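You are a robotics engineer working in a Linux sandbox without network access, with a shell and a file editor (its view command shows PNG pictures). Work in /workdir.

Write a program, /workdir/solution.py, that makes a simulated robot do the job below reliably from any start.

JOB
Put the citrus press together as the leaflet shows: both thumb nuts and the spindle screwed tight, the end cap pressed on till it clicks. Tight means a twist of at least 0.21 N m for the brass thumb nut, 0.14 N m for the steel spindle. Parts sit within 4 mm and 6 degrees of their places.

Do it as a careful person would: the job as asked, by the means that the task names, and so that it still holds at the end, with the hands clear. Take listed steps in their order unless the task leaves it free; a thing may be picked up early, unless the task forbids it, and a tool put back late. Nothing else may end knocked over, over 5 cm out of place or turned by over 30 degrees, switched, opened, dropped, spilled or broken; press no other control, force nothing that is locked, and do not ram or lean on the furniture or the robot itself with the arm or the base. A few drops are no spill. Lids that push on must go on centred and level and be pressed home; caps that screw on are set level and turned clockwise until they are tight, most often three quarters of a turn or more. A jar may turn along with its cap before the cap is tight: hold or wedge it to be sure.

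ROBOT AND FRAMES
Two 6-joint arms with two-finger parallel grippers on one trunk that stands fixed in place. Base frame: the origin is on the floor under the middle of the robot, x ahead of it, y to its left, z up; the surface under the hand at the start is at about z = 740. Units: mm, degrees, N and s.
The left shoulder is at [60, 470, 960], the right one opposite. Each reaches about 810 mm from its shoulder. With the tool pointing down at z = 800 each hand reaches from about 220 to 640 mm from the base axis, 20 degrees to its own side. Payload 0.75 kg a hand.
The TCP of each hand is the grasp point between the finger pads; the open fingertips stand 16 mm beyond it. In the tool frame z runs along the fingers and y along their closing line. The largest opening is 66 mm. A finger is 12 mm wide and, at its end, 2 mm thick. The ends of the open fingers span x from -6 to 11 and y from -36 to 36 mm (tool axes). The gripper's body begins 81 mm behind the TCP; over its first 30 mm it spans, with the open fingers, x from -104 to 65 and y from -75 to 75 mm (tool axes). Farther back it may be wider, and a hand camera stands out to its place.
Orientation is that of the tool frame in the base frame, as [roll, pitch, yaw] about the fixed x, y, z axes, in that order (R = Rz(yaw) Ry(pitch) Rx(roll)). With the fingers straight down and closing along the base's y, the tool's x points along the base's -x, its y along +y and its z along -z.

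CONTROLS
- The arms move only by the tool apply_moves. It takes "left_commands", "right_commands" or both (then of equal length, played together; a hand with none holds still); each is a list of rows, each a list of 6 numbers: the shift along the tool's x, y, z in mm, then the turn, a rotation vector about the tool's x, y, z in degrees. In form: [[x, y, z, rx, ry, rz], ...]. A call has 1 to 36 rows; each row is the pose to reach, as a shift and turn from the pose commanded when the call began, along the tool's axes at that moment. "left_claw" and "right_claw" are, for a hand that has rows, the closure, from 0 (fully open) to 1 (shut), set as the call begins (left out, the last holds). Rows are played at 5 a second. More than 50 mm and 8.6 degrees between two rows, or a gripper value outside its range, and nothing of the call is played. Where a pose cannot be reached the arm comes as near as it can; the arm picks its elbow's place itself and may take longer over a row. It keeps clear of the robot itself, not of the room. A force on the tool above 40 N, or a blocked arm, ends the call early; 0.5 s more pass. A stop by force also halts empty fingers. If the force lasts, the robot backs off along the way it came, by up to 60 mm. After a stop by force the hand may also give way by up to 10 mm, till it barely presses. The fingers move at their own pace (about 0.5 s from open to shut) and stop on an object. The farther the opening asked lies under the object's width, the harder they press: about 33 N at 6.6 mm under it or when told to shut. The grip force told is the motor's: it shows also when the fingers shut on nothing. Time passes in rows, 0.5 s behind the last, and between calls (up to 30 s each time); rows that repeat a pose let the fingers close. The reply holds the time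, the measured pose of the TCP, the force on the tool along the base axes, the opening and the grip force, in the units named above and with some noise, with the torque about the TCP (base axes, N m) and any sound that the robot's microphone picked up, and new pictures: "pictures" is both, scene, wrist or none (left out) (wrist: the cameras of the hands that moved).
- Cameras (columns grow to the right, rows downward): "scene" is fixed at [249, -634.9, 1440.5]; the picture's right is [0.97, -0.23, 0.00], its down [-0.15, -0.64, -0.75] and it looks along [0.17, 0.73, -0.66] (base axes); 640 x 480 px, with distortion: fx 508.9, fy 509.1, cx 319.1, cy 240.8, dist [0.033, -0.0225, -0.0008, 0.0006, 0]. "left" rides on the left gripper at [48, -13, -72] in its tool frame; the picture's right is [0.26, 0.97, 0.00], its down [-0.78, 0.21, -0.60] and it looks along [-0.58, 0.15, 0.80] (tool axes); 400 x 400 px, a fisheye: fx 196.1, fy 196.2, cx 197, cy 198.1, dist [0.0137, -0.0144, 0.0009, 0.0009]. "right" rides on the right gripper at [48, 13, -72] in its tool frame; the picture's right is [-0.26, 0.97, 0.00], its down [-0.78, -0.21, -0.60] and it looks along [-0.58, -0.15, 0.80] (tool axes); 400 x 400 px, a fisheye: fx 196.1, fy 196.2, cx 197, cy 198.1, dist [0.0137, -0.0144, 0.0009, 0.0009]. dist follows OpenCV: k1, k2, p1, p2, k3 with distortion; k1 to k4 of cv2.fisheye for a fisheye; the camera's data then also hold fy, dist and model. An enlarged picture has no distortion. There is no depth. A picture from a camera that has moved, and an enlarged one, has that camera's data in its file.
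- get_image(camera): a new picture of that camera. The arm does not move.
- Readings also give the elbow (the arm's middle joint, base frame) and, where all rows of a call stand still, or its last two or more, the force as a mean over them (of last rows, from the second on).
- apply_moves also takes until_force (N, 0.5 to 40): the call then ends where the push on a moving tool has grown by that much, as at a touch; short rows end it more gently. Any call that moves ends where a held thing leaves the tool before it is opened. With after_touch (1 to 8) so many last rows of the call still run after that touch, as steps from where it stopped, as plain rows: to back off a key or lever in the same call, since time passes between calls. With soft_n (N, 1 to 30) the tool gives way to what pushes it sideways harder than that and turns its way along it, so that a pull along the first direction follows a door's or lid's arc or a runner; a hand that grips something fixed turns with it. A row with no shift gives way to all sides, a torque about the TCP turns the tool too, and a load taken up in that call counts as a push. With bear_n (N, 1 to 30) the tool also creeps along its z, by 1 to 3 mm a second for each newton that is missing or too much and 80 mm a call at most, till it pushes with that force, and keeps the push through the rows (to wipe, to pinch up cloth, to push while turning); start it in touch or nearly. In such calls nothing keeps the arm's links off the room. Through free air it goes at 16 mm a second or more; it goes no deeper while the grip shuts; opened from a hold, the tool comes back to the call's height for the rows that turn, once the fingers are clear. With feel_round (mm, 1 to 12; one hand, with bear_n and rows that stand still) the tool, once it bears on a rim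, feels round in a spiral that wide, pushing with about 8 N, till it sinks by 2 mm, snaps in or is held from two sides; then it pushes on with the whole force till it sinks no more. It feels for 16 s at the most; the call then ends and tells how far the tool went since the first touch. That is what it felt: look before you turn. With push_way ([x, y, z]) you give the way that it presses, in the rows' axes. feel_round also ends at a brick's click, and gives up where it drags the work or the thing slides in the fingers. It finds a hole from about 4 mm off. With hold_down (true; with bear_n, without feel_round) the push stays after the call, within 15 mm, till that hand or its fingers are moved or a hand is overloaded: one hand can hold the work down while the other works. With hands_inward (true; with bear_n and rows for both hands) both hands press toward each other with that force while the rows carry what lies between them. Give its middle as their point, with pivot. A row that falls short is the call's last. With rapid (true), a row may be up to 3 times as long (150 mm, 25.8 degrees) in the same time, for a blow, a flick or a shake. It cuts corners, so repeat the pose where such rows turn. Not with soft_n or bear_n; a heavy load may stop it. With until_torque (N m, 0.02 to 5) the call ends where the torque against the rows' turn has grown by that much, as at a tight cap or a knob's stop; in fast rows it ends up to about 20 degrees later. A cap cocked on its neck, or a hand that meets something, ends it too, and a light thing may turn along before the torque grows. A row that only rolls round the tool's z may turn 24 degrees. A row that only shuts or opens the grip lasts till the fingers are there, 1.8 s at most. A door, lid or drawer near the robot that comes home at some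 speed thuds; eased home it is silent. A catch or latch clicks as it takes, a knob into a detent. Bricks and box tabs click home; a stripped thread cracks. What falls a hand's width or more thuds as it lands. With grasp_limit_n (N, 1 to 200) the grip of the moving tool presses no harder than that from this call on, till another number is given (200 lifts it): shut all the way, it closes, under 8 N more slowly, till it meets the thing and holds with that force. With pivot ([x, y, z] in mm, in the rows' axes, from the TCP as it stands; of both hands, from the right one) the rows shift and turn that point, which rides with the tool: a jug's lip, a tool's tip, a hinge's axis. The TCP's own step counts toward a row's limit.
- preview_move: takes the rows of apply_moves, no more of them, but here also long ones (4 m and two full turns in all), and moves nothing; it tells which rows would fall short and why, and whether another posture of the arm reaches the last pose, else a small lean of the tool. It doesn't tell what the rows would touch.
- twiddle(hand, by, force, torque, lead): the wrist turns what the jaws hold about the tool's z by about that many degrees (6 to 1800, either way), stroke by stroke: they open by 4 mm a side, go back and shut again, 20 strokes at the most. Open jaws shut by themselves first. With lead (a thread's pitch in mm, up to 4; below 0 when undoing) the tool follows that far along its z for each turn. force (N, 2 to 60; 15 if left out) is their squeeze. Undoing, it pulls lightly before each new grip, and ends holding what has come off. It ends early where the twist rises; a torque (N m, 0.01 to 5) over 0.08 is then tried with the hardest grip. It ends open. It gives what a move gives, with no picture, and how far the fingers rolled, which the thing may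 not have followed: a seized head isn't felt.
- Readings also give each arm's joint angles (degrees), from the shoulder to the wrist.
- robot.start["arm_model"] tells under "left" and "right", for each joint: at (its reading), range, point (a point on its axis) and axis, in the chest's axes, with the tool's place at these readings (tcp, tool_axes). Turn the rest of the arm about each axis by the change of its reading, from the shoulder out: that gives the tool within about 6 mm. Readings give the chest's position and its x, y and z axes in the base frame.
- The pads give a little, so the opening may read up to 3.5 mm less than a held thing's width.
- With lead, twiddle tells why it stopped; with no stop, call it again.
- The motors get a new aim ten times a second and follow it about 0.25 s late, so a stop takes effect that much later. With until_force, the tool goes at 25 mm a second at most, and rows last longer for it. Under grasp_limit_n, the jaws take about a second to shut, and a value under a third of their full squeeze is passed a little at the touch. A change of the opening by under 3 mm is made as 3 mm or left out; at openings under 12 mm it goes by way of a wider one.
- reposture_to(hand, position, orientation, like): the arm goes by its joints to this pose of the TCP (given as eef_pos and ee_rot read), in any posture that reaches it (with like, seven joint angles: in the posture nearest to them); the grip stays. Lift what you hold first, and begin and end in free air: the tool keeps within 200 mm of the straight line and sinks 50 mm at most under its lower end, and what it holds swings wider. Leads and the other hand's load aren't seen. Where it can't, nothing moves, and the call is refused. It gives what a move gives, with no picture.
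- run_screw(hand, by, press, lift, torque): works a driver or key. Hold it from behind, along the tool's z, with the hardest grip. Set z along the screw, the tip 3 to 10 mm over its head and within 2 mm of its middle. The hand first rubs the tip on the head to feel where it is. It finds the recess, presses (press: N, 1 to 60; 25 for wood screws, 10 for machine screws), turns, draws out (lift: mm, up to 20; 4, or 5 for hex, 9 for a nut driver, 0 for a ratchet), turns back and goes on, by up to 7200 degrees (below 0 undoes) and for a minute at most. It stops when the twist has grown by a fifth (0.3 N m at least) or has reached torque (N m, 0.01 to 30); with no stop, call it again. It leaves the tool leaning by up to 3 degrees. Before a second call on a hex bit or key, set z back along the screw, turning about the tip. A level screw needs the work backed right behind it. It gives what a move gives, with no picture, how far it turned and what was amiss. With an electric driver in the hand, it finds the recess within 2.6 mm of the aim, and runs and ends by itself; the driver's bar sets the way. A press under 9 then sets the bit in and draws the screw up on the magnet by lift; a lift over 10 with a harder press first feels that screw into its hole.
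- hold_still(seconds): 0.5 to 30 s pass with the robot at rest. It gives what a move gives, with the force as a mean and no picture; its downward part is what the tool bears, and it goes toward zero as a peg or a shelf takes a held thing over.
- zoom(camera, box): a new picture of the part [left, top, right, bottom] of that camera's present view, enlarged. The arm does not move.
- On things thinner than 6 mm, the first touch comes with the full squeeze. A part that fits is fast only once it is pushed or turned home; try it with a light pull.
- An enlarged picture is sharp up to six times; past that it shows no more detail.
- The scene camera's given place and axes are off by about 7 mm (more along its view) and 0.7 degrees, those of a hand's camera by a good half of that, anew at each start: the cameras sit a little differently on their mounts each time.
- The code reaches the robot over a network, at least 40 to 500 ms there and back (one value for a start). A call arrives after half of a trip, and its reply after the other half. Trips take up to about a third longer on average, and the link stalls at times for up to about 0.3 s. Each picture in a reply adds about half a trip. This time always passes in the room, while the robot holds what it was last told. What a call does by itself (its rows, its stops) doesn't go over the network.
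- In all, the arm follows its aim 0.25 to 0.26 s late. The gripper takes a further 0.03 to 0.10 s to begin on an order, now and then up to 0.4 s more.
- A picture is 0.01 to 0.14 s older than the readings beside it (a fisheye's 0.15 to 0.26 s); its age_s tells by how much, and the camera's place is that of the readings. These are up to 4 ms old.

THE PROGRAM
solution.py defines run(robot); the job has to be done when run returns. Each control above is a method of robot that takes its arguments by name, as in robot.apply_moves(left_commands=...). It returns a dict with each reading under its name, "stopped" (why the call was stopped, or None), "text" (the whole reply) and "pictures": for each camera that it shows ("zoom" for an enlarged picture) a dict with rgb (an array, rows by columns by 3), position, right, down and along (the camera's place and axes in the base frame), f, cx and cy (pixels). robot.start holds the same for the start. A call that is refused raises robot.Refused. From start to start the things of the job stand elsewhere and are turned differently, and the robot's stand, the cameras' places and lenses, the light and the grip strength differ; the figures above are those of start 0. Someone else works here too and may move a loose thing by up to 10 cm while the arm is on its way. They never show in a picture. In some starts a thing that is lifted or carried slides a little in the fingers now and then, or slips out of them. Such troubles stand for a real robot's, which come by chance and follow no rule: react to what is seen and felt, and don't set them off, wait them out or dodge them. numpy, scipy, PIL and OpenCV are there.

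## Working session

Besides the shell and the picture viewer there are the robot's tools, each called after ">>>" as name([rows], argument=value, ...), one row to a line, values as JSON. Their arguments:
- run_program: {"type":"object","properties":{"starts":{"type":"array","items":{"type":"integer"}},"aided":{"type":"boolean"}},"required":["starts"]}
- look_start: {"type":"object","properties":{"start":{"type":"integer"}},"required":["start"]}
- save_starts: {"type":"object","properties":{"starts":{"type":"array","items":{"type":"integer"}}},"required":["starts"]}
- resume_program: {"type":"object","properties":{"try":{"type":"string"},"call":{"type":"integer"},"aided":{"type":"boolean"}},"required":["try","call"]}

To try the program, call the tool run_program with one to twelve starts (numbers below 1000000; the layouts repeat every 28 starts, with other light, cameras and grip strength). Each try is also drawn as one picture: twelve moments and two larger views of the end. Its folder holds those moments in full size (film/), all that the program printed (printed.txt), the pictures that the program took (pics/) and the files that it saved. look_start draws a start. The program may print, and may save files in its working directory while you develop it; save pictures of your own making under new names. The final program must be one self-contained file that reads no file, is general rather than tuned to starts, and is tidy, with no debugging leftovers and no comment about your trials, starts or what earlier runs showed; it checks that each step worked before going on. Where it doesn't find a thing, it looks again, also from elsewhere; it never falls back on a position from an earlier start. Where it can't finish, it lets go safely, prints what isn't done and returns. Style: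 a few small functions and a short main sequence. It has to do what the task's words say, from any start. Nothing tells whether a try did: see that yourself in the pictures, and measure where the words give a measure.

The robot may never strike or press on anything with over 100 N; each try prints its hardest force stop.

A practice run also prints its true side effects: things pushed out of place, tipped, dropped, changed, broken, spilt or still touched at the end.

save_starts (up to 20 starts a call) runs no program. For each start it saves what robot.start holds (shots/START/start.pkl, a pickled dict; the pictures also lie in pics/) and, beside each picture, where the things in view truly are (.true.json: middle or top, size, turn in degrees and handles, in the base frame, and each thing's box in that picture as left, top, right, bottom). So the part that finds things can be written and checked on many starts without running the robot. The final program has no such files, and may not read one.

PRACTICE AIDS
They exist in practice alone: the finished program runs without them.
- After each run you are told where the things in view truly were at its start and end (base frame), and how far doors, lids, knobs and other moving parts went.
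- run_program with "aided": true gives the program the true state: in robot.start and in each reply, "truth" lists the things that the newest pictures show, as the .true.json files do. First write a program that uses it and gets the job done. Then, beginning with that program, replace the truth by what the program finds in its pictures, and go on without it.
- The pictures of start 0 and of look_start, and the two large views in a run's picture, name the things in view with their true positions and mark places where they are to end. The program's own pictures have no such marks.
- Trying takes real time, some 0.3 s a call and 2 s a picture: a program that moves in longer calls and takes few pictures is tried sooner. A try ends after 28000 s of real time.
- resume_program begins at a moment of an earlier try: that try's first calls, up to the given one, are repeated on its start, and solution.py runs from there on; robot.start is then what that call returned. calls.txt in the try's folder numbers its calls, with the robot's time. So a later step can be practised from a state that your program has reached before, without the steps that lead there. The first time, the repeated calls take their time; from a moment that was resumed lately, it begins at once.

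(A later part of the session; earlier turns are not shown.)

```bash
cd /workdir; cat src/e_belief.py src/f_pictures.py
```

```text
# ---------------------------------------------------------------- what is known

class Node:
    """A pose relative to a parent node, or to the room, whose error the belief tracks."""

    def __init__(self, local=np.eye(4), parent=None):
        self.local, self.parent = local, parent

    @property
    def pose(self):
        return self.parent.pose @ self.local if self.parent else self.local

    def slopes(self):
        """How the pose's twist follows from the errors of the nodes: {node: 6 x 6}."""
        return {**(chain(transfer(self.local), self.parent.slopes()) if self.parent else {}), self: np.eye(6)}

    def correct(self, by):
        self.local = moved(self.local, by)


class Thing(Node):
    def __init__(self, kind):
        super().__init__()
        self.kind = kind

    @property
    def middle(self):
        return carry(self.pose, self.kind.bounds.middle)


class JointErrors:
    def __init__(self):
        self.value = np.zeros(6)

    def correct(self, by):
        self.value = self.value + by


class Stance(Node):
    """The true tool pose for one reading: the joints are off by a fixed amount and give under weight."""

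    def __init__(self, arm, reading):
        super().__init__()
        self.arm, self.reading, self.weight, self.looked = arm, reading, weight_on_joints(reading), False

    @property
    def joints(self):
        return self.reading + self.arm.offsets.value + self.arm.give.value * self.weight

    @property
    def pose(self):
        return tool_at(self.arm.side, self.joints) @ self.local

    def slopes(self):
        J = jacobian(self.arm.side, self.joints)
        return {self.arm.offsets: J, self.arm.give: J * self.weight, self: np.eye(6)}


def about_point(noise, T):
    """The noise of a node's twist, given as that of a frame at T on the node."""
    return transfer(inv(T)) @ noise @ transfer(inv(T)).T


def chain(matrix, slopes):
    return {node: matrix @ slope for node, slope in slopes.items()}


def relative(frame, node):
    """The pose of node as seen from frame, and its slopes."""
    T = inv(frame.pose) @ node.pose
    slopes = chain(-transfer(T), frame.slopes())
    for other, slope in node.slopes().items():
        slopes[other] = slopes.get(other, 0) + slope
    return T, slopes


class Belief:
    """An extended Kalman filter over nodes with six unknowns each."""

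    def __init__(self):
        self.nodes, self.cov = [], np.zeros((0, 0))

    def rows(self, slopes):
        return np.hstack([slopes.get(node, np.zeros((6, 6))) for node in self.nodes] + [np.zeros((6, 0))])

    def doubt(self, slopes):
        J = self.rows(slopes)
        return J @ self.cov @ J.T

    def define(self, node, noise, slopes=None):
        """Gives node a new error: a blend of present errors, plus noise."""
        J = self.rows(slopes or {})
        cross = J @ self.cov
        self.cov = np.block([[self.cov, cross.T], [cross, cross @ J.T + noise]])
        self.nodes.append(node)
        if self.nodes.count(node) > 1:
            self.forget(node)
        return node

    def forget(self, node):
        k = self.nodes.index(node)
        block = slice(6 * k, 6 * k + 6)
        self.cov = np.delete(np.delete(self.cov, block, 0), block, 1)
        del self.nodes[k]

    def loosen(self, node, noise):
        self.define(node, noise, {node: np.eye(6)})

    def attach(self, node, parent, noise):
        """Leaves node where it is, but lets it ride on parent from now on."""
        node.local, slopes = relative(parent, node)
        node.parent = parent
        self.define(node, noise, slopes)

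    def measure(self, frame, node, seen, weight, pull=0):
        """Takes in that node is at the pose seen from frame. weight is that pose's inverse
        covariance, pull the slope that the evidence still has there."""
        total = np.zeros(len(self.cov))
        for _ in range(4):
            T, slopes = relative(frame, node)
            J = self.rows(slopes)
            gain = self.cov @ J.T @ np.linalg.inv(np.eye(6) + weight @ J @ self.cov @ J.T)
            change = gain @ (weight @ (twist(T, seen) + J @ total) + pull) - total
            total += change
            for each, by in zip(self.nodes, change.reshape(-1, 6)):
                each.correct(by)
            if abs(change).max() < 0.3:
                break
        self.cov = self.cov - gain @ weight @ J @ self.cov
        self.cov = (self.cov + self.cov.T) / 2


# ---------------------------------------------------------------- pictures

def camera_pose(picture):
    axes = np.array([picture["right"], picture["down"], picture["along"]]).T
    return pose(picture["position"], np.degrees(Rotation.from_matrix(axes).as_rotvec()))


def whole_view_pixels(picture, points):
    """Where points in a camera's frame lie in its whole fisheye picture."""
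    across = np.hypot(points[:, 0], points[:, 1]) + 1e-9
    off = np.minimum(np.arctan2(across, points[:, 2]), 1.3)
    return points[:, :2] * (picture["f"] * off / across)[:, None] + [picture["cx"], picture["cy"]]


def tints(rgb):
    """Per pixel: red and blue against green, and brightness, as logarithms."""
    r, g, b = np.moveaxis(np.float32(rgb) + 8, -1, 0)
    return np.log(np.stack([r / g, b / g, (r + g + b) / 3], -1))


def wood_tint(images):
    pixels = np.vstack([tints(image[::3, ::3]).reshape(-1, 3) for image in images])
    red, blue, _ = pixels.T
    wood = pixels[(red - blue > 0.3) & (abs(red + 0.7 * blue) < 0.2)]
    return np.median(wood[wood[:, 2] > np.percentile(wood[:, 2], 30)], 0)


def likeness(colour, tint):
    """From 0 to 1: how well tints, taken relative to the table's, go with a part's colour."""
    red, blue, bright = np.moveaxis(tint, -1, 0)
    redness = red + 0.7 * blue
    grey = ramp(blue - red, 0.18, 0.4) * ramp(abs(redness), 0.25, 0.15)
    return {"red": ramp(redness, 0.12, 0.28),
            "brass": ramp(-redness, 0.09, 0.2),
            "pine": ramp(0.2 * bright - redness, -0.03, 0.12) * ramp(blue - red, 0.45, 0.3),
            "black": np.maximum(grey * ramp(bright, 0, -0.4), ramp(bright, -0.8, -1.1) * ramp(redness, 0.25, 0.15)),
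            "white": ramp(blue - red, 0.15, 0.35) * ramp(bright, -0.3, 0),
            "steel": grey}[colour]


class Camera:
    """A hand's camera at one moment."""

    def __init__(self, arm):
        self.arm, self.stance = arm, arm.stances[-1]

    @property
    def pose(self):
        return self.stance.pose @ self.arm.mount.local

    def slopes(self):
        return {**chain(transfer(self.arm.mount.local), self.stance.slopes()), self.arm.mount: np.eye(6)}


class View:
    """An enlarged picture, the camera that took it, and how the arms stood at that time."""

    def __init__(self, picture, arm):
        self.camera, self.arms = Camera(arm), [(each.stances[-1], each.gap) for each in (arm, arm.other)]
        self.camera.stance.looked = True
        self.focal, self.centre = picture["f"], np.array([picture["cx"], picture["cy"]])
        self.size = np.array(np.shape(picture["rgb"])[1::-1])
        self.image = cv2.GaussianBlur(np.uint8(picture["rgb"]), (0, 0), 0.8)
        self.level, self.colours = np.float16(cv2.GaussianBlur(self.image.mean(2), (0, 0), 2.5) + 30), {}

    def robot_pieces(self):
        pieces = [piece for stance, gap in self.arms for piece in arm_pieces(stance.arm.side, stance.joints, gap)]
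        return pieces + [(np.eye(4), PLATFORM)]

    def project(self, points):
        return points[..., :2] / np.maximum(points[..., 2:], 1) * self.focal + self.centre

    def shows(self, pixels):
        return ((pixels > 3) & (pixels < self.size - 4)).all(-1)

    def off_middle(self, point):
        return norm(self.project(carry(inv(self.camera.pose), point)) / self.size - 0.5)

    def trace(self, T, edges):
        """Pixels and normals of the edges of a part at T in the camera's frame."""
        pixels = self.project(carry(T, edges[:, :3]))
        along = unit(self.project(carry(T, edges[:, :3] + 0.2 * edges[:, 3:])) - pixels)
        return pixels, along[:, ::-1] * [1, -1]

    def ridges(self):
        """For eight directions, how much more of an edge lies at each pixel than round about."""
        gx, gy = (cv2.Sobel(self.image, cv2.CV_32F, *d) / (4 * self.level[..., None]) for d in ((1, 0), (0, 1)))
        xx, xy, yy = (gx * gx).sum(2), (gx * gy).sum(2), (gy * gy).sum(2)
        total, maps = xx + yy + 1e-6, []
        for a in np.arange(8, dtype=np.float32) * np.float32(np.pi / 8):
            share = (np.cos(a) ** 2 * xx + np.sin(2 * a) * xy + np.sin(a) ** 2 * yy) / total
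            ridge = cv2.blur(cv2.dilate(total / (total + 0.02) * np.square(share * share), None), (3, 3))
            maps.append(np.int8(127 * (ridge - cv2.blur(ridge, (31, 31)))))
        return np.array(maps)

    def edginess(self, pixels, normals):
        direction = np.round(np.arctan2(normals[:, 1], normals[:, 0]) * 8 / np.pi).astype(int) % 8
        x, y = np.moveaxis(np.clip(pixels + 0.5, 0, self.size - 1).astype(int), -1, 0)
        return self.ridges[direction, y, x] / 127

    def snap(self, pixels, normals, reach):
        """How far along each normal the nearest strong edge lies, and how strong it is."""
        offsets = np.arange(-reach - 1, reach + 1.01, 0.5)
        lines = pixels[:, None] + offsets[:, None] * normals[:, None]
        aside = normals[:, None, ::-1] * [1.5, -1.5]
        image = np.float32(self.image)
        profile = sum(cv2.remap(image, np.float32(lines + k * aside), None, cv2.INTER_LINEAR,
                                borderMode=cv2.BORDER_REPLICATE) for k in (-1, 0, 1)) / 3
        x, y = pixels.astype(int).T
        rise = norm(profile[:, 4:] - profile[:, :-4], axis=2) / self.level[y, x, None]
        before, here, after, offsets = rise[:, :-2], rise[:, 1:-1], rise[:, 2:], offsets[3:-3]
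        merit = ((here >= before) & (here > after)) * np.minimum(here, 0.6) * np.exp(-(offsets / reach) ** 2)
        best = np.arange(len(pixels)), merit.argmax(1)
        a, b, c, found = before[best], here[best], after[best], merit[best] > 0
        return offsets[best[1]] + found * 0.25 * (a - c) / np.minimum(a - 2 * b + c, -1e-6), found * ramp(b, 0.03, 0.16)

    def visible(self, points, others):
        """Which of these points of the room are neither behind the robot nor behind the other things."""
        eye, free = self.camera.pose[:3, 3], np.ones(len(points), bool)
        for T, shape in self.robot_pieces() + [(thing.pose, thing.kind) for thing in others]:
            back = inv(T)
            free[free] = ~shape.hides(carry(back, points[free]), carry(back, eye))
        return free

    def outlook(self):
        """A picture of how steeply the camera looks down on the table, past the robot."""
        C, (columns, rows) = self.camera.pose, (np.arange(4, n, 8) for n in self.size)
        rays = unit(grid(columns - self.centre[0], rows - self.centre[1], [self.focal])) @ C[:3, :3].T
        steep = np.maximum(-rays[:, 2], 0.01)
        clear = self.visible(C[:3, 3] + rays * ((C[2, 3] - TABLE) / steep)[:, None], [])
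        return cv2.erode(np.float32(clear * steep ** 2).reshape(len(columns), -1).T, None)

    def colour(self, name):
        """A picture of how much each place has that colour."""
        if name not in self.colours:
            self.colours[name] = np.uint8(255 * likeness(name, tints(self.image[::2, ::2]) - self.camera.arm.wood))
        return self.colours[name] / np.float32(255)

    def uncovered(self, things):
        """A half-size picture of the outlook, without where these things show."""
        picture = cv2.resize(self.outlook, self.size // 2)
        for thing in things:
            for points in thing.kind.outlines:
                points = carry(inv(self.camera.pose) @ thing.pose, points)
                if points[:, 2].min() > 10:
                    outline = cv2.convexHull(np.int32(self.project(points) / 2))
                    cv2.polylines(cv2.fillConvexPoly(picture, outline, 0), [outline], True, 0, 3)
        return picture

    def edges_of(self, kind, T, others, gap=4):
        """The edges that a part at T in the camera's frame shows, about gap pixels apart."""
        edges = kind.edges(inv(T)[:3, 3], max(0.4, gap * max(T[2, 3], 40) / self.focal))
        pixels = self.project(carry(T, edges[:, :3]))
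        apart = np.sort(np.unique(np.round(pixels * 2 / gap) @ (1, 1e4), return_index=True)[1])
        edges = edges[apart[self.shows(pixels[apart])]]
        return edges[self.visible(carry(self.camera.pose @ T, edges[:, :3]), others)]

    def pixel_slopes(self, T, points):
        """For each point of a part at T: its pixel's motion for the part's twist, 2 x 6."""
        steps = [self.project(carry(moved(T, step), points)) for step in np.eye(6) * 0.01]
        return (np.stack(steps, -1) - self.project(carry(T, points))[..., None]) * 100


Sighting = namedtuple("Sighting", "pose weight pull found count surprise")


def slide(view, edges, T, doubt):
    """The twist that moves the edges, within the doubt, to where the picture has most like them.
    It tries shifts in the picture, and the one other motion that changes their shape most."""
    edges, root = edges[::1 + len(edges) // 130], np.linalg.cholesky(doubt)
    J = view.pixel_slopes(T, edges[:, :3])
    warps = np.einsum("ni,nij->nj", view.trace(T, edges)[1], J - J.mean(0)) @ root
    _, sizes, ways = np.linalg.svd(warps / np.sqrt(len(edges)), full_matrices=False)
    way, count, J = root @ ways[0], min(int(sizes[0]), 10), J.mean(0)
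    doubt = doubt - np.outer(way, way) * (1 - 1 / (1 + count) ** 2)
    scatter = J @ doubt @ J.T + np.eye(2)
    reach = min(int(3 * np.sqrt(scatter.diagonal().max())), 45)
    offsets = grid(*[np.arange(-reach, reach + 1, 1 + reach // 15)] * 2)
    unlikely = ((offsets @ np.linalg.inv(scatter)) * offsets).sum(1)
    offsets, unlikely, tried = offsets[unlikely < 10], unlikely[unlikely < 10], []
    for amount in np.arange(-count, count + 1) * 2.5 / (count + 0.5):
        pixels, normals = view.trace(moved(T, amount * way), edges)
        merit = view.edginess(pixels + offsets[:, None], normals).mean(1) - 0.005 * (unlikely + amount ** 2)
        tried.append((merit.max(), amount * way + doubt @ J.T @ np.linalg.solve(scatter, offsets[merit.argmax()])))
    return max(tried, key=first)[1]


def fit_from(start, view, kind, expected, doubt, others):
    edges = view.edges_of(kind, moved(expected, start), others)
    if len(edges) < 15:
        return None
    by, prior = start + slide(view, edges, moved(expected, start), doubt), np.linalg.inv(doubt)
    grain = max(1, kind.roughness * view.focal / norm(expected[:3, 3]))
    for step, reach in enumerate(np.array([4, 3, 2, 1, 1]) + grain):
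        T = moved(expected, by)
        edges = view.edges_of(kind, T, others) if step in (0, 3) else edges
        edges = edges[view.shows(view.project(carry(T, edges[:, :3])))]
        if len(edges) < 15:
            return None
        pixels, normals = view.trace(T, edges)
        misses, strength = view.snap(pixels, normals, reach)
        J, change = np.einsum("ni,nij->nj", normals, view.pixel_slopes(T, edges[:, :3])), np.zeros(6)
        for width in np.array([0.6, 0.4, 0.3, 0.3]) * (reach + grain - 1):
            weights = strength / (1 + ((misses - J @ change) / width) ** 2) ** 2
            weight = J.T @ (J * weights[:, None])
            change = np.linalg.solve(weight + prior, J.T @ (weights * misses) - prior @ by)
        by = by + change
    sight = inv(T)[:3, 3] - kind.bounds.middle
    blur = 0.08 + 0.3 * norm(sight) / view.focal
    slack = spread(blur, 0.08 + 20 * blur / kind.bounds.radius)
    slack[:3, :3] += (0.003 + blur / kind.radius) ** 2 * np.outer(sight, sight)
    slack = about_point(slack, shift(*kind.bounds.middle))
    found = (strength * (abs(misses - J @ change) < grain)).mean()
    soften = np.linalg.inv(np.eye(6) + weight @ slack)
    return Sighting(moved(expected, by), soften @ weight, soften @ prior @ by, found, len(edges), np.sqrt(by @ prior @ by))


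def fit(view, kind, expected, doubt, others, tries=0):
    """Fits a part's edges to the picture, with so many more tries if the fit is poor. Gives its pose in
    the camera's frame, with the share of its edges that were found; or None where too little of it shows."""
    best, chance = fit_from(np.zeros(6), view, kind, expected, doubt, others), np.random.default_rng(0)
    for k in range(tries):
        if best is None or best.found > 0.75:
            break
        start = np.linalg.cholesky(doubt) @ chance.normal(size=6)
        again = fit_from(0.7 * start if k % 2 else twist(expected, best.pose) + 0.1 * k ** 0.5 * start,
                         view, kind, expected, doubt, others)
        if again and again.count > 0.7 * best.count and again.found - 0.02 * again.surprise > best.found - 0.02 * best.surprise:
            best = again
    return best
```

```bash
cd /workdir; cat src/g_arm.py src/h_search.py src/i_world.py src/j_ways.py
```

```text
# ---------------------------------------------------------------- the arms

STANCE_DOUBT = spread(1.1, 0.2)
SAG = 0.135  # a joint hangs this far below its command for each N m,
DRAG, DRAG_UNDER_LOAD = 0.1, 0.09  # and trails it by this much, and so much more for each N m


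def read_pose(reply, name):
    turn = Rotation.from_euler("xyz", reply[name + "_ee_rot"], degrees=True).as_rotvec()
    return pose(reply[name + "_eef_pos"], np.degrees(turn))


class Arm:
    """One arm. Its pose and joints are the true ones, as far as these are known."""

    def __init__(self, world, name):
        self.world, self.name, self.side = world, name, SIDES[name]
        belief, start = world.belief, world.robot.start
        self.signs = np.array([-self.side, 1, 1, -self.side, 1, -self.side])
        self.offsets = belief.define(JointErrors(), spread(3, 3))
        self.give = belief.define(JointErrors(), spread((0, 0.08, 0.08), 0))
        self.given_mount = inv(read_pose(start, name)) @ camera_pose(start["pictures"][name])
        self.mount = belief.define(Node(self.given_mount), spread(3, 0.4))
        self.wood = wood_tint([start["pictures"][name]["rgb"]])
        self.stances, self.held, self.hold, self.way_out = [], None, None, None
        self.read(start)
        self.lags, self.unsure = np.zeros((2, 6)), True
        self.command = self.commands_for(self.joints).mean(0)

    @property
    def other(self):
        return next(arm for arm in self.world.arms if arm is not self)

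    @property
    def pose(self):
        return self.stances[-1].pose

    @property
    def joints(self):
        return self.stances[-1].joints

    @property
    def reading(self):
        return self.stances[-1].reading

    def slopes(self):
        return self.stances[-1].slopes()

    def read(self, reply):
        self.gap = reply[self.name + "_finger_gap"]
        self.stand(np.delete(reply[self.name + "_joint angles"], 2) * self.signs, read_pose(reply, self.name))

    def stand(self, reading, read):
        """Starts a new stance where the tool has moved. Its error is like the last one's if that is near."""
        J = jacobian(self.side, reading) * np.repeat([1, 3], 3)[:, None]
        miss = twist(tool_at(self.side, reading), read) * np.repeat([1, 3], 3)
        reading = reading + np.linalg.solve(J.T @ J + 0.5 * np.eye(6), J.T @ miss)
        change = abs(reading - self.reading).max() if self.stances else np.inf
        if change > 0.02:
            kept, stance = np.exp(-change / 25), Stance(self, reading)
            slopes = {last: kept * np.eye(6) for last in self.stances[-1:]}
            for last in slopes:
                stance.correct(kept * twist(np.eye(4), last.local))
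            self.stances.append(self.world.belief.define(stance, (1 - kept ** 2) * STANCE_DOUBT, slopes))
            for old in self.stances[:-1]:
                if not old.looked or old in self.stances[:-10]:
                    self.stances.remove(old)
                    self.world.belief.forget(old)

    def commands_for(self, q):
        """The commands that should bring the joints to q from above and from below."""
        weight = weight_on_joints(q)
        drag = np.outer((-1, 1), DRAG + DRAG_UNDER_LOAD * abs(weight))
        return q - self.offsets.value - (self.give.value + SAG) * weight + drag + self.lags

    def act(self, control, command=None, **arguments):
        """Calls a control that leaves this command standing; without one it has to be guessed."""
        reply = self.world.call(control, **arguments)
        if command is None or reply["stopped"]:
            reset = "now the measured one" in (reply["stopped"] or "")
            self.unsure, command = True, self.reading if reset else self.commands_for(self.joints).mean(0)
        self.command = command
        return reply

    def play(self, commands, **options):
        """Plays commanded joint angles as rows."""
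        start, rows, commands = tool_at(self.side, self.command), [], sweep(self.side, [self.command] + commands, 1.25)
        for k, q in enumerate(commands, 1):
            rows.append(twist(start, tool_at(self.side, q)).tolist())
            if k == len(commands) or len(rows) == 36 or norm(rows[-1][3:]) > 90:
                if why := self.act("apply_moves", q, **{self.name + "_commands": rows}, **options)["stopped"]:
                    raise Trouble(why)
                start, rows = tool_at(self.side, q), []

    def follow(self, path, touching=False, **options):
        """Moves through these joint angles. In free air it learns from what it falls short."""
        low, high = self.commands_for(self.joints)
        rising, commands = ramp(self.command, low, np.maximum(high, low + 0.05)), []
        for before, q in itertools.pairwise([self.joints] + path):
            low, high = self.commands_for(q)
            rising = np.clip(rising + 12 * (q - before) / np.maximum(high - low, 0.2), 0, 1)
            commands.append(low + rising * (high - low))
        if self.held:
            sliding = spread((0.3, 0.05, 0.3), (0.1, 0.7, 0.1)) * min(len(path), 16)
            self.world.belief.loosen(self.held, about_point(sliding, inv(self.held.local) @ PAD))
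        self.play(commands + commands[-1:], **options)
        if abs(path[-1] - self.joints).max() > 20:
            self.act("hold_still", seconds=0.5)
            raise Trouble(f"the {self.name} arm went another way")
        if self.unsure and not touching:
            self.command = self.command + self.joints - path[-1]
        elif not touching:
            self.lags = np.clip(self.lags + 0.25 * (path[-1] - self.joints) * [rising < 0.03, rising > 0.97], -0.6, 0.6)

    def go(self, *poses, step=20, touching=False, **options):
        """Moves the tool in straight lines through these poses."""
        path = [self.joints]
        for T in poses:
            leg = straight(self.side, path[-1], T @ inv(self.stances[-1].local), step)
            if leg is None:
                raise Trouble(f"the {self.name} arm cannot go there in a straight line")
            path += leg
        self.follow(path[1:], touching, **options)

    def make_sure(self):
        """In free air: sets a command that was only guessed."""
        if self.unsure:
            T, like = tool_at(self.side, self.command), np.insert(self.command * self.signs, 2, 0)
            turn = Rotation.from_matrix(T[:3, :3]).as_euler("xyz", degrees=True)
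            with contextlib.suppress(Trouble):
                self.act("reposture_to", self.command, hand=self.name, position=T[:3, 3].tolist(),
                         orientation=turn.tolist(), like=like.tolist())
                self.unsure = False

    def open(self, gap):
        self.play([self.command] * 3, **{self.name + "_claw": 1 - min(gap, OPEN) / OPEN})

    def zoom(self, points):
        """A view of these points; None if they lie outside the camera's picture."""
        whole = self.world.robot.start["pictures"][self.name]
        size = np.array(np.shape(whole["rgb"])[1::-1])
        pixels = whole_view_pixels(whole, carry(inv(Camera(self).pose), points))
        low, high = np.clip(pixels.min(0), 0, size), np.clip(pixels.max(0), 0, size)
        if min(high - low) < 8:
            return None
        half = size * np.clip(max((high - low) / size), 1 / 6, 0.6) / 2
        middle = np.clip((low + high) / 2, half + 10, size - half - 10)
        reply = self.world.robot.zoom(camera=self.name, box=[int(v) for v in (*(middle - half), *(middle + half))])
        picture = reply["pictures"]["zoom"]
        self.stand(self.reading, camera_pose(picture) @ inv(self.given_mount))
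        return View(picture, self)


# ---------------------------------------------------------------- searching the table

CELL = 3.0
WHOLE_TABLE = np.array([[200.0, -560.0], [800.0, 560.0]])


def colour_map(outlooks, colour, area, height):
    """Seen from above: how much each cell of the area has that colour at that height."""
    size, total = np.ceil(np.ptp(area, axis=0) / CELL).astype(int)[::-1], np.float32([0, 0.1])
    cells = np.array([[0, CELL, area[0, 0]], [CELL, 0, area[0, 1]], [0, 0, TABLE + height], [0, 0, 1]])
    for view, weight in outlooks.items():
        lens = np.array([[view.focal, 0, view.centre[0], 0], [0, view.focal, view.centre[1], 0], [0, 0, 2, 0]])
        total = total + cv2.warpPerspective(np.dstack([view.colour(colour) * weight, weight]),
                                            lens @ inv(view.camera.pose) @ cells, size,
                                            flags=cv2.INTER_LINEAR | cv2.WARP_INVERSE_MAP)
    return total[..., 0] / total[..., 1]


def footprint(kind, T):
    """A filter that answers to the part's outline from above and against what lies round it."""
    spots = np.round(carry(T, kind.skin)[:, :2] / CELL).astype(int)
    half = abs(spots).max() + 4
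    inside = np.zeros((2 * half + 1, 2 * half + 1), np.float32)
    inside[tuple((spots + half).T)] = 1
    inside = cv2.morphologyEx(inside, cv2.MORPH_CLOSE, None)
    around = cv2.dilate(inside, None, iterations=3) - cv2.dilate(inside, None)
    return inside / inside.sum() - around / around.sum()


def yaws_of(kind, rest):
    return np.arange(0, kind.symmetry or (1 if abs(rest[2, 2]) > 0.99 else 360), 12 if kind.symmetry else 20)


def colour_hints(kind, rest, outlooks, area):
    """Likely places of a part by its colour alone: (strength, x and y, yaw)."""
    top = min(carry(rest, kind.solids[0].skin(10))[:, 2].max(), 60)
    evidence = colour_map(outlooks, kind.colour, area, top if kind.symmetry else 0.75 * top)
    if not kind.symmetry:
        wide = cv2.morphologyEx(cv2.morphologyEx(evidence, cv2.MORPH_CLOSE, np.ones((5, 5))), cv2.MORPH_OPEN, np.ones((25, 25)))
        evidence = np.maximum(evidence - cv2.dilate(wide, np.ones((5, 5))), 0)
    yaws = yaws_of(kind, rest)
    answers = np.array([cv2.filter2D(evidence, -1, footprint(kind, about("z", yaw) @ rest)) for yaw in yaws])
    merit, hints = answers.max(0).ravel(), []
    places = grid(*[np.arange(n) for n in evidence.shape]) * CELL + area[0]
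    while len(hints) < 4 + 2 * kind.count and merit.max() > max([0.06] + [0.3 * hint[0] for hint in hints]):
        k = merit.argmax()
        hints.append((merit[k], places[k], yaws[answers.reshape(len(yaws), -1)[:, k].argmax()]))
        merit[norm(places - places[k], axis=1) < 12 + kind.radius / 2] = 0
    return hints


def edge_vote(kind, T, views, others, lifts=(0,)):
    """Shifts a part about T to where the views show most of its edges: (merit, pose)."""
    steps = np.arange(-1, 1.01, 1.5 / (9 + kind.radius / 6)) * (9 + kind.radius / 6)
    offsets, middle = grid(steps, steps, lifts), carry(T, kind.bounds.middle)
    total, count = np.zeros((len(steps), len(steps), len(lifts))), 30
    for view in views:
        back = inv(view.camera.pose)
        edges = view.edges_of(kind, back @ T, others, gap=4 + kind.radius / 12)
        if len(edges):
            pixels, normals = view.trace(back @ T, edges)
            slid = view.project(carry(back, middle + offsets)) - view.project(carry(back, middle))
            votes = view.edginess(pixels + slid[:, None], normals).sum(1).reshape(total.shape)
            total += (votes + maximum_filter(votes, (3, 3, 1))) / 2
            count += len(edges)
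    return total.max() / count, shift(*offsets[total.argmax()]) @ T


def best_views(views, point, count):
    """Those views that show a point most directly and from nearest."""
    def rank(view):
        way = point - view.camera.pose[:3, 3]
        return norm(way) * (1 + angle(way, -UP) / 60) * (1 + 3 * ramp(view.off_middle(point), 0.35, 0.7))

    return sorted((view for view in views if view.off_middle(point) < 0.7 and view.visible(point[None], [])[0]), key=rank)[:count]


def clearance(points, kind, T):
    """How far points of the table are, at least, from the outline of a part at T."""
    return Hull(carry(T, kind.skin[::2])[:, :2]).beyond(points)


def vote_round(kind, rest, place, yaw, views, others, odd):
    """The best (merit, pose) near a hint, over the turns of the part and, if odd, over its heights."""
    def vote(place, yaw, lifts=(0,)):
        return (*edge_vote(kind, shift(*place, TABLE) @ about("z", yaw) @ rest, views, others, lifts), yaw)

    yaws = yaw + np.arange(0, kind.symmetry, 90) if kind.symmetry else yaws_of(kind, rest)
    if any(other.kind is RACK and clearance(place, RACK, other.pose) < 0 for other in others):
        best = max((vote(place, yaw, np.arange(5, 36, 2.5) if len(yaws) == 1 else (35,)) for yaw in yaws), key=first)
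    else:
        best = max((vote(place, yaw) for yaw in yaws), key=first)
        if odd and len(yaws) == 1:
            best = max((best[0] + 0.04, *best[1:]), vote(place, yaw, np.arange(5, 21, 2.5)), key=first)
    for step in (6, 3, 1.5) if len(yaws) > 1 else ():
        place, lift = carry(best[1], kind.bounds.middle)[:2], (best[1][2, 3] - rest[2, 3] - TABLE,)
        best = max(best, vote(place, best[2] - step, lift), vote(place, best[2] + step, lift), key=first)
    return best[:2]


def right_way_round(T, views):
    """The spindle's pose T, or its reverse if the darker end is not the threaded one."""
    lead = 0
    for view in views:
        ends = [view.project(carry(inv(view.camera.pose) @ T, grid((-2, 0, 2), (-2, 0, 2), range(z, z + 16, 2))))
                for z in (6, 48)]
        if view.shows(np.array(ends)).all():
            thread, stub = (view.image[tuple(pixels.astype(int).T[::-1])].mean() for pixels in ends)
            lead += np.log(stub / thread)
    return T if lead >= 0 else T @ shift(z=70.5) @ about("x", 180)


def candidates(kinds, views, area, others, odd=False):
    """Where the views may show such parts: (merit, kind, pose), best first; a sure one has a merit
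    over 1.2. With odd they may also have fallen over or lie on something."""
    solid = [other for other in others if other.kind is not RACK]
    outlooks, found = {view: view.uncovered(solid) for view in views}, []
    for kind in kinds:
        for rest in kind.rests[:None if odd else 1]:
            for strength, place, yaw in colour_hints(kind, rest, outlooks, area):
                near = best_views(views, np.r_[place, TABLE + 20], 5)
                around = [other for other in others if norm(other.middle[:2] - place) < 120 + other.kind.bounds.radius]
                merit, T = vote_round(kind, rest, place, yaw, near, around, odd)
                if merit > 0.15:
                    T = right_way_round(T, near[:3]) if kind is SPINDLE and T[2, 2] < 0.5 else T
                    fits = [fit(view, kind, inv(view.camera.pose) @ T, spread(2, 1), around) for view in near[:4]]
                    share = np.mean([seen.found for seen in fits if seen] or [0])
                    found.append((merit + share + 0.25 * min(strength, 0.6) - 0.05 * (T[2, 2] < -0.9), kind, T))
    return sorted(found, key=first, reverse=True)


def clashes(kind, T, others):
    """Whether a part at T would be partly inside one of the others."""
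    def sunk(kind, T, other, other_T):
        return other.holds(carry(inv(other_T) @ T, kind.skin)).mean()

    return any(sunk(kind, T, other.kind, other.pose) > 0.15 or sunk(other.kind, other.pose, kind, T) > 0.15
               or norm(other.middle - carry(T, kind.bounds.middle)) < 14 for other in others)


# ---------------------------------------------------------------- looking

BALL = np.vstack([np.eye(3), -np.eye(3), unit(grid(*[[-1.0, 1.0]] * 3))])


class World:
    """The robot, the things on the table, and what is known of both."""

    def __init__(self, robot):
        self.robot, self.belief, self.things, self.base, self.rounds = robot, Belief(), [], None, 0
        self.table, self.tabletop = Node(shift(z=TABLE)), None
        self.heard, self.trying, self.failed = "", None, []
        self.arms = [Arm(self, name) for name in SIDES]

    def call(self, control, **arguments):
        try:
            reply = getattr(self.robot, control)(**arguments)
        except self.robot.Refused as refusal:
            raise Trouble(f"{control} was refused: {refusal}") from refusal
        for arm in self.arms:
            arm.read(reply)
        self.heard += str(reply.get("heard", ""))
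        return reply

    def settle(self, thing, T, mm=2.0, degrees=2.0):
        """Notes that a thing lies at about T."""
        flat = thing.kind.at_rest(T)
        T, noise = (T, spread(mm, 2 * degrees)) if flat is None else (flat, spread((mm, mm, 0.1), (0.05, 0.05, degrees)))
        thing.parent, thing.local = self.table, shift(z=-TABLE) @ T
        self.belief.define(thing, about_point(noise, inv(T) @ shift(*carry(T, thing.kind.bounds.middle))))
        if thing not in self.things:
            self.things.append(thing)

    def lose(self, thing):
        self.things.remove(thing)
        self.belief.forget(thing)

    def mistrust(self, thing):
        """Allows for a thing having been nudged on the table, or having slid in the fingers."""
        if thing.parent is self.table:
            self.settle(thing, thing.pose, 4, 5)
        elif thing.parent in self.arms:
            self.belief.loosen(thing, about_point(spread((4, 0.5, 4), (2, 18, 2)), inv(thing.local) @ PAD))
        else:
            self.belief.loosen(thing, spread(2, 3))

    def loose(self):
        return [thing for thing in self.things if thing.parent is self.table and thing.kind not in (BASE, RACK)]

    def refine(self, view, thing, least=0.45, tries=2):
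        """Corrects the belief by the thing's edges in this view. Tells whether they were found;
        None if too little of it shows to tell."""
        if view is None:
            return None
        expected, slopes = relative(view.camera, thing)
        others = [other for other in self.things if other is not thing]
        seen = fit(view, thing.kind, expected, 2 * self.belief.doubt(slopes) + spread(0.3, 0.3), others, tries)
        if seen is None or seen.found < least * thing.kind.crispness or seen.surprise > 5:
            return False if seen and seen.count > 70 else None
        self.belief.measure(view.camera, thing, seen.pose, seen.weight, seen.pull)
        return True

    def examine(self, arm, centre, radius, tries=2):
        """Looks at a spot and refines all that shows there: {thing: whether it was found}."""
        view = arm.zoom(centre + radius * BALL)
        near = [thing for thing in self.things
                if thing.kind.bounds.beyond(carry(inv(thing.pose), centre)) < 1.3 * radius]
        return {thing: self.refine(view, thing, tries=tries) for thing in near}


# ---------------------------------------------------------------- ways through the room

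MARGINS = [1, 1, 3, 3, 3, 2, 12, 12, 8, 3]  # for the arm's pieces, and for what it holds
LEAFLET = 680.0  # it stands behind the parts, and no nearer than this
COLUMN_SKINS = [solid.skin(5) for solid in BASE.solids[1:]]
MIDDLE = np.array([520.0, 20.0, 830.0])
POSTS = {"left": (330, 370, 1070), "right": (330, -210, 1070)}


class Room:
    """What one arm has to keep clear of just now; or with some things supposed at other poses, or gone."""

    def __init__(self, arm, supposed=()):
        self.arm, self.held = arm, None if arm.held in dict(supposed) else arm.held
        poses = {**{thing: thing.pose for thing in arm.world.things if thing is not arm.held}, **dict(supposed)}
        things = [(thing.kind, T) for thing, T in poses.items() if T is not None]
        self.clouds = [(carry(T, kind.skin), 0) for kind, T in things]
        self.clouds += [(carry(T, skin), 5) for kind, T in things if kind is BASE for skin in COLUMN_SKINS]
        self.clouds += [(carry(T, hull.skin), 25) for T, hull in arm_pieces(-arm.side, arm.other.joints, OPEN)]
        self.middles = np.array([(cloud.min(0) + cloud.max(0)) / 2 for cloud, _ in self.clouds])
        self.radii = np.array([norm(np.ptp(cloud, axis=0)) / 2 + berth for cloud, berth in self.clouds])
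        self.leaflet = max([LEAFLET] + [thing.middle[0] + thing.kind.radius + 10 for thing in arm.world.things])

    def gaps(self, q, opening):
        """What is left, beyond the margins, between each piece of the arm and all that is near it."""
        pieces, held, gaps = arm_pieces(self.arm.side, q, opening), self.held, []
        pieces += [(pieces[0][0] @ held.local, held.kind.bounds)] if held else []
        for (T, hull), margin in zip(pieces, MARGINS):
            corners, back = carry(T, hull.corners), inv(T)
            heights = corners[:, 2] - TABLE
            found = [heights.min(), self.leaflet - (corners[:, 0] - 0.45 * heights).max(),
                     PLATFORM.beyond(corners).min()]
            apart = norm(self.middles - carry(T, hull.middle), axis=1) - self.radii - hull.radius
            for cloud, berth in itertools.compress(self.clouds, apart < 30):
                found.append(hull.beyond(carry(back, cloud)).min() - berth)
            gaps += [gap - margin for gap in found]
        return np.array(gaps)


def routes(start, end):
    """Ever more roundabout ways between two sets of joint angles."""
    yield [start, end]
    chance = np.random.default_rng(0)
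    for lift in (10, 20, 35):
        raised = [q - [0, min(lift, q[1] + 90), 0, 0, 0, 0] for q in (start, end)]
        yield from ([start, *via, end] for via in (raised[:1], raised[1:], raised))
    for _ in range(30):
        via = (start + end) / 2 + chance.uniform(-1, 1, 6) * [35, 25, 25, 50, 40, 50] - [0, 20, 0, 0, 0, 0]
        yield [start, np.clip(via, JOINT_RANGE[0] + 15, JOINT_RANGE[1] - 15), end]


def travel(arm, goal):
    """Takes the arm through free air to these joint angles."""
    if abs(goal - arm.joints).max() < 2:
        arm.way_out = arm.pose
        return None
    room = Room(arm)
    at_ends = min(room.gaps(q, arm.gap).min() for q in (arm.joints, goal))
    for least in (min(20, at_ends - 2), min(5, at_ends - 2)):
        for route in routes(arm.joints, goal):
            path = sweep(arm.side, route)
            if all(room.gaps(q, arm.gap).min() >= least for q in path):
                arm.way_out = None
                arm.follow(path)
                arm.way_out = arm.pose
                return arm.make_sure()
    raise Trouble(f"no free way for the {arm.name} arm")


def facing(arm, place, target, spins=(0, 180)):
    """The easiest joint angles that turn the camera on the target, with the hand at place."""
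    poses = [pointing(place, target, spin) @ about("y", 18) for spin in spins]
    return max((q for T in poses for q in postures(arm.side, T)), key=lambda q: min(ease(q), 35) - 0.1 * norm(q[3:]))


def stand_by(arm):
    """Takes the arm to its post, from where it watches the press."""
    base = arm.world.base
    travel(arm, facing(arm, POSTS[arm.name], base.middle + 20 * UP if base else MIDDLE))
```

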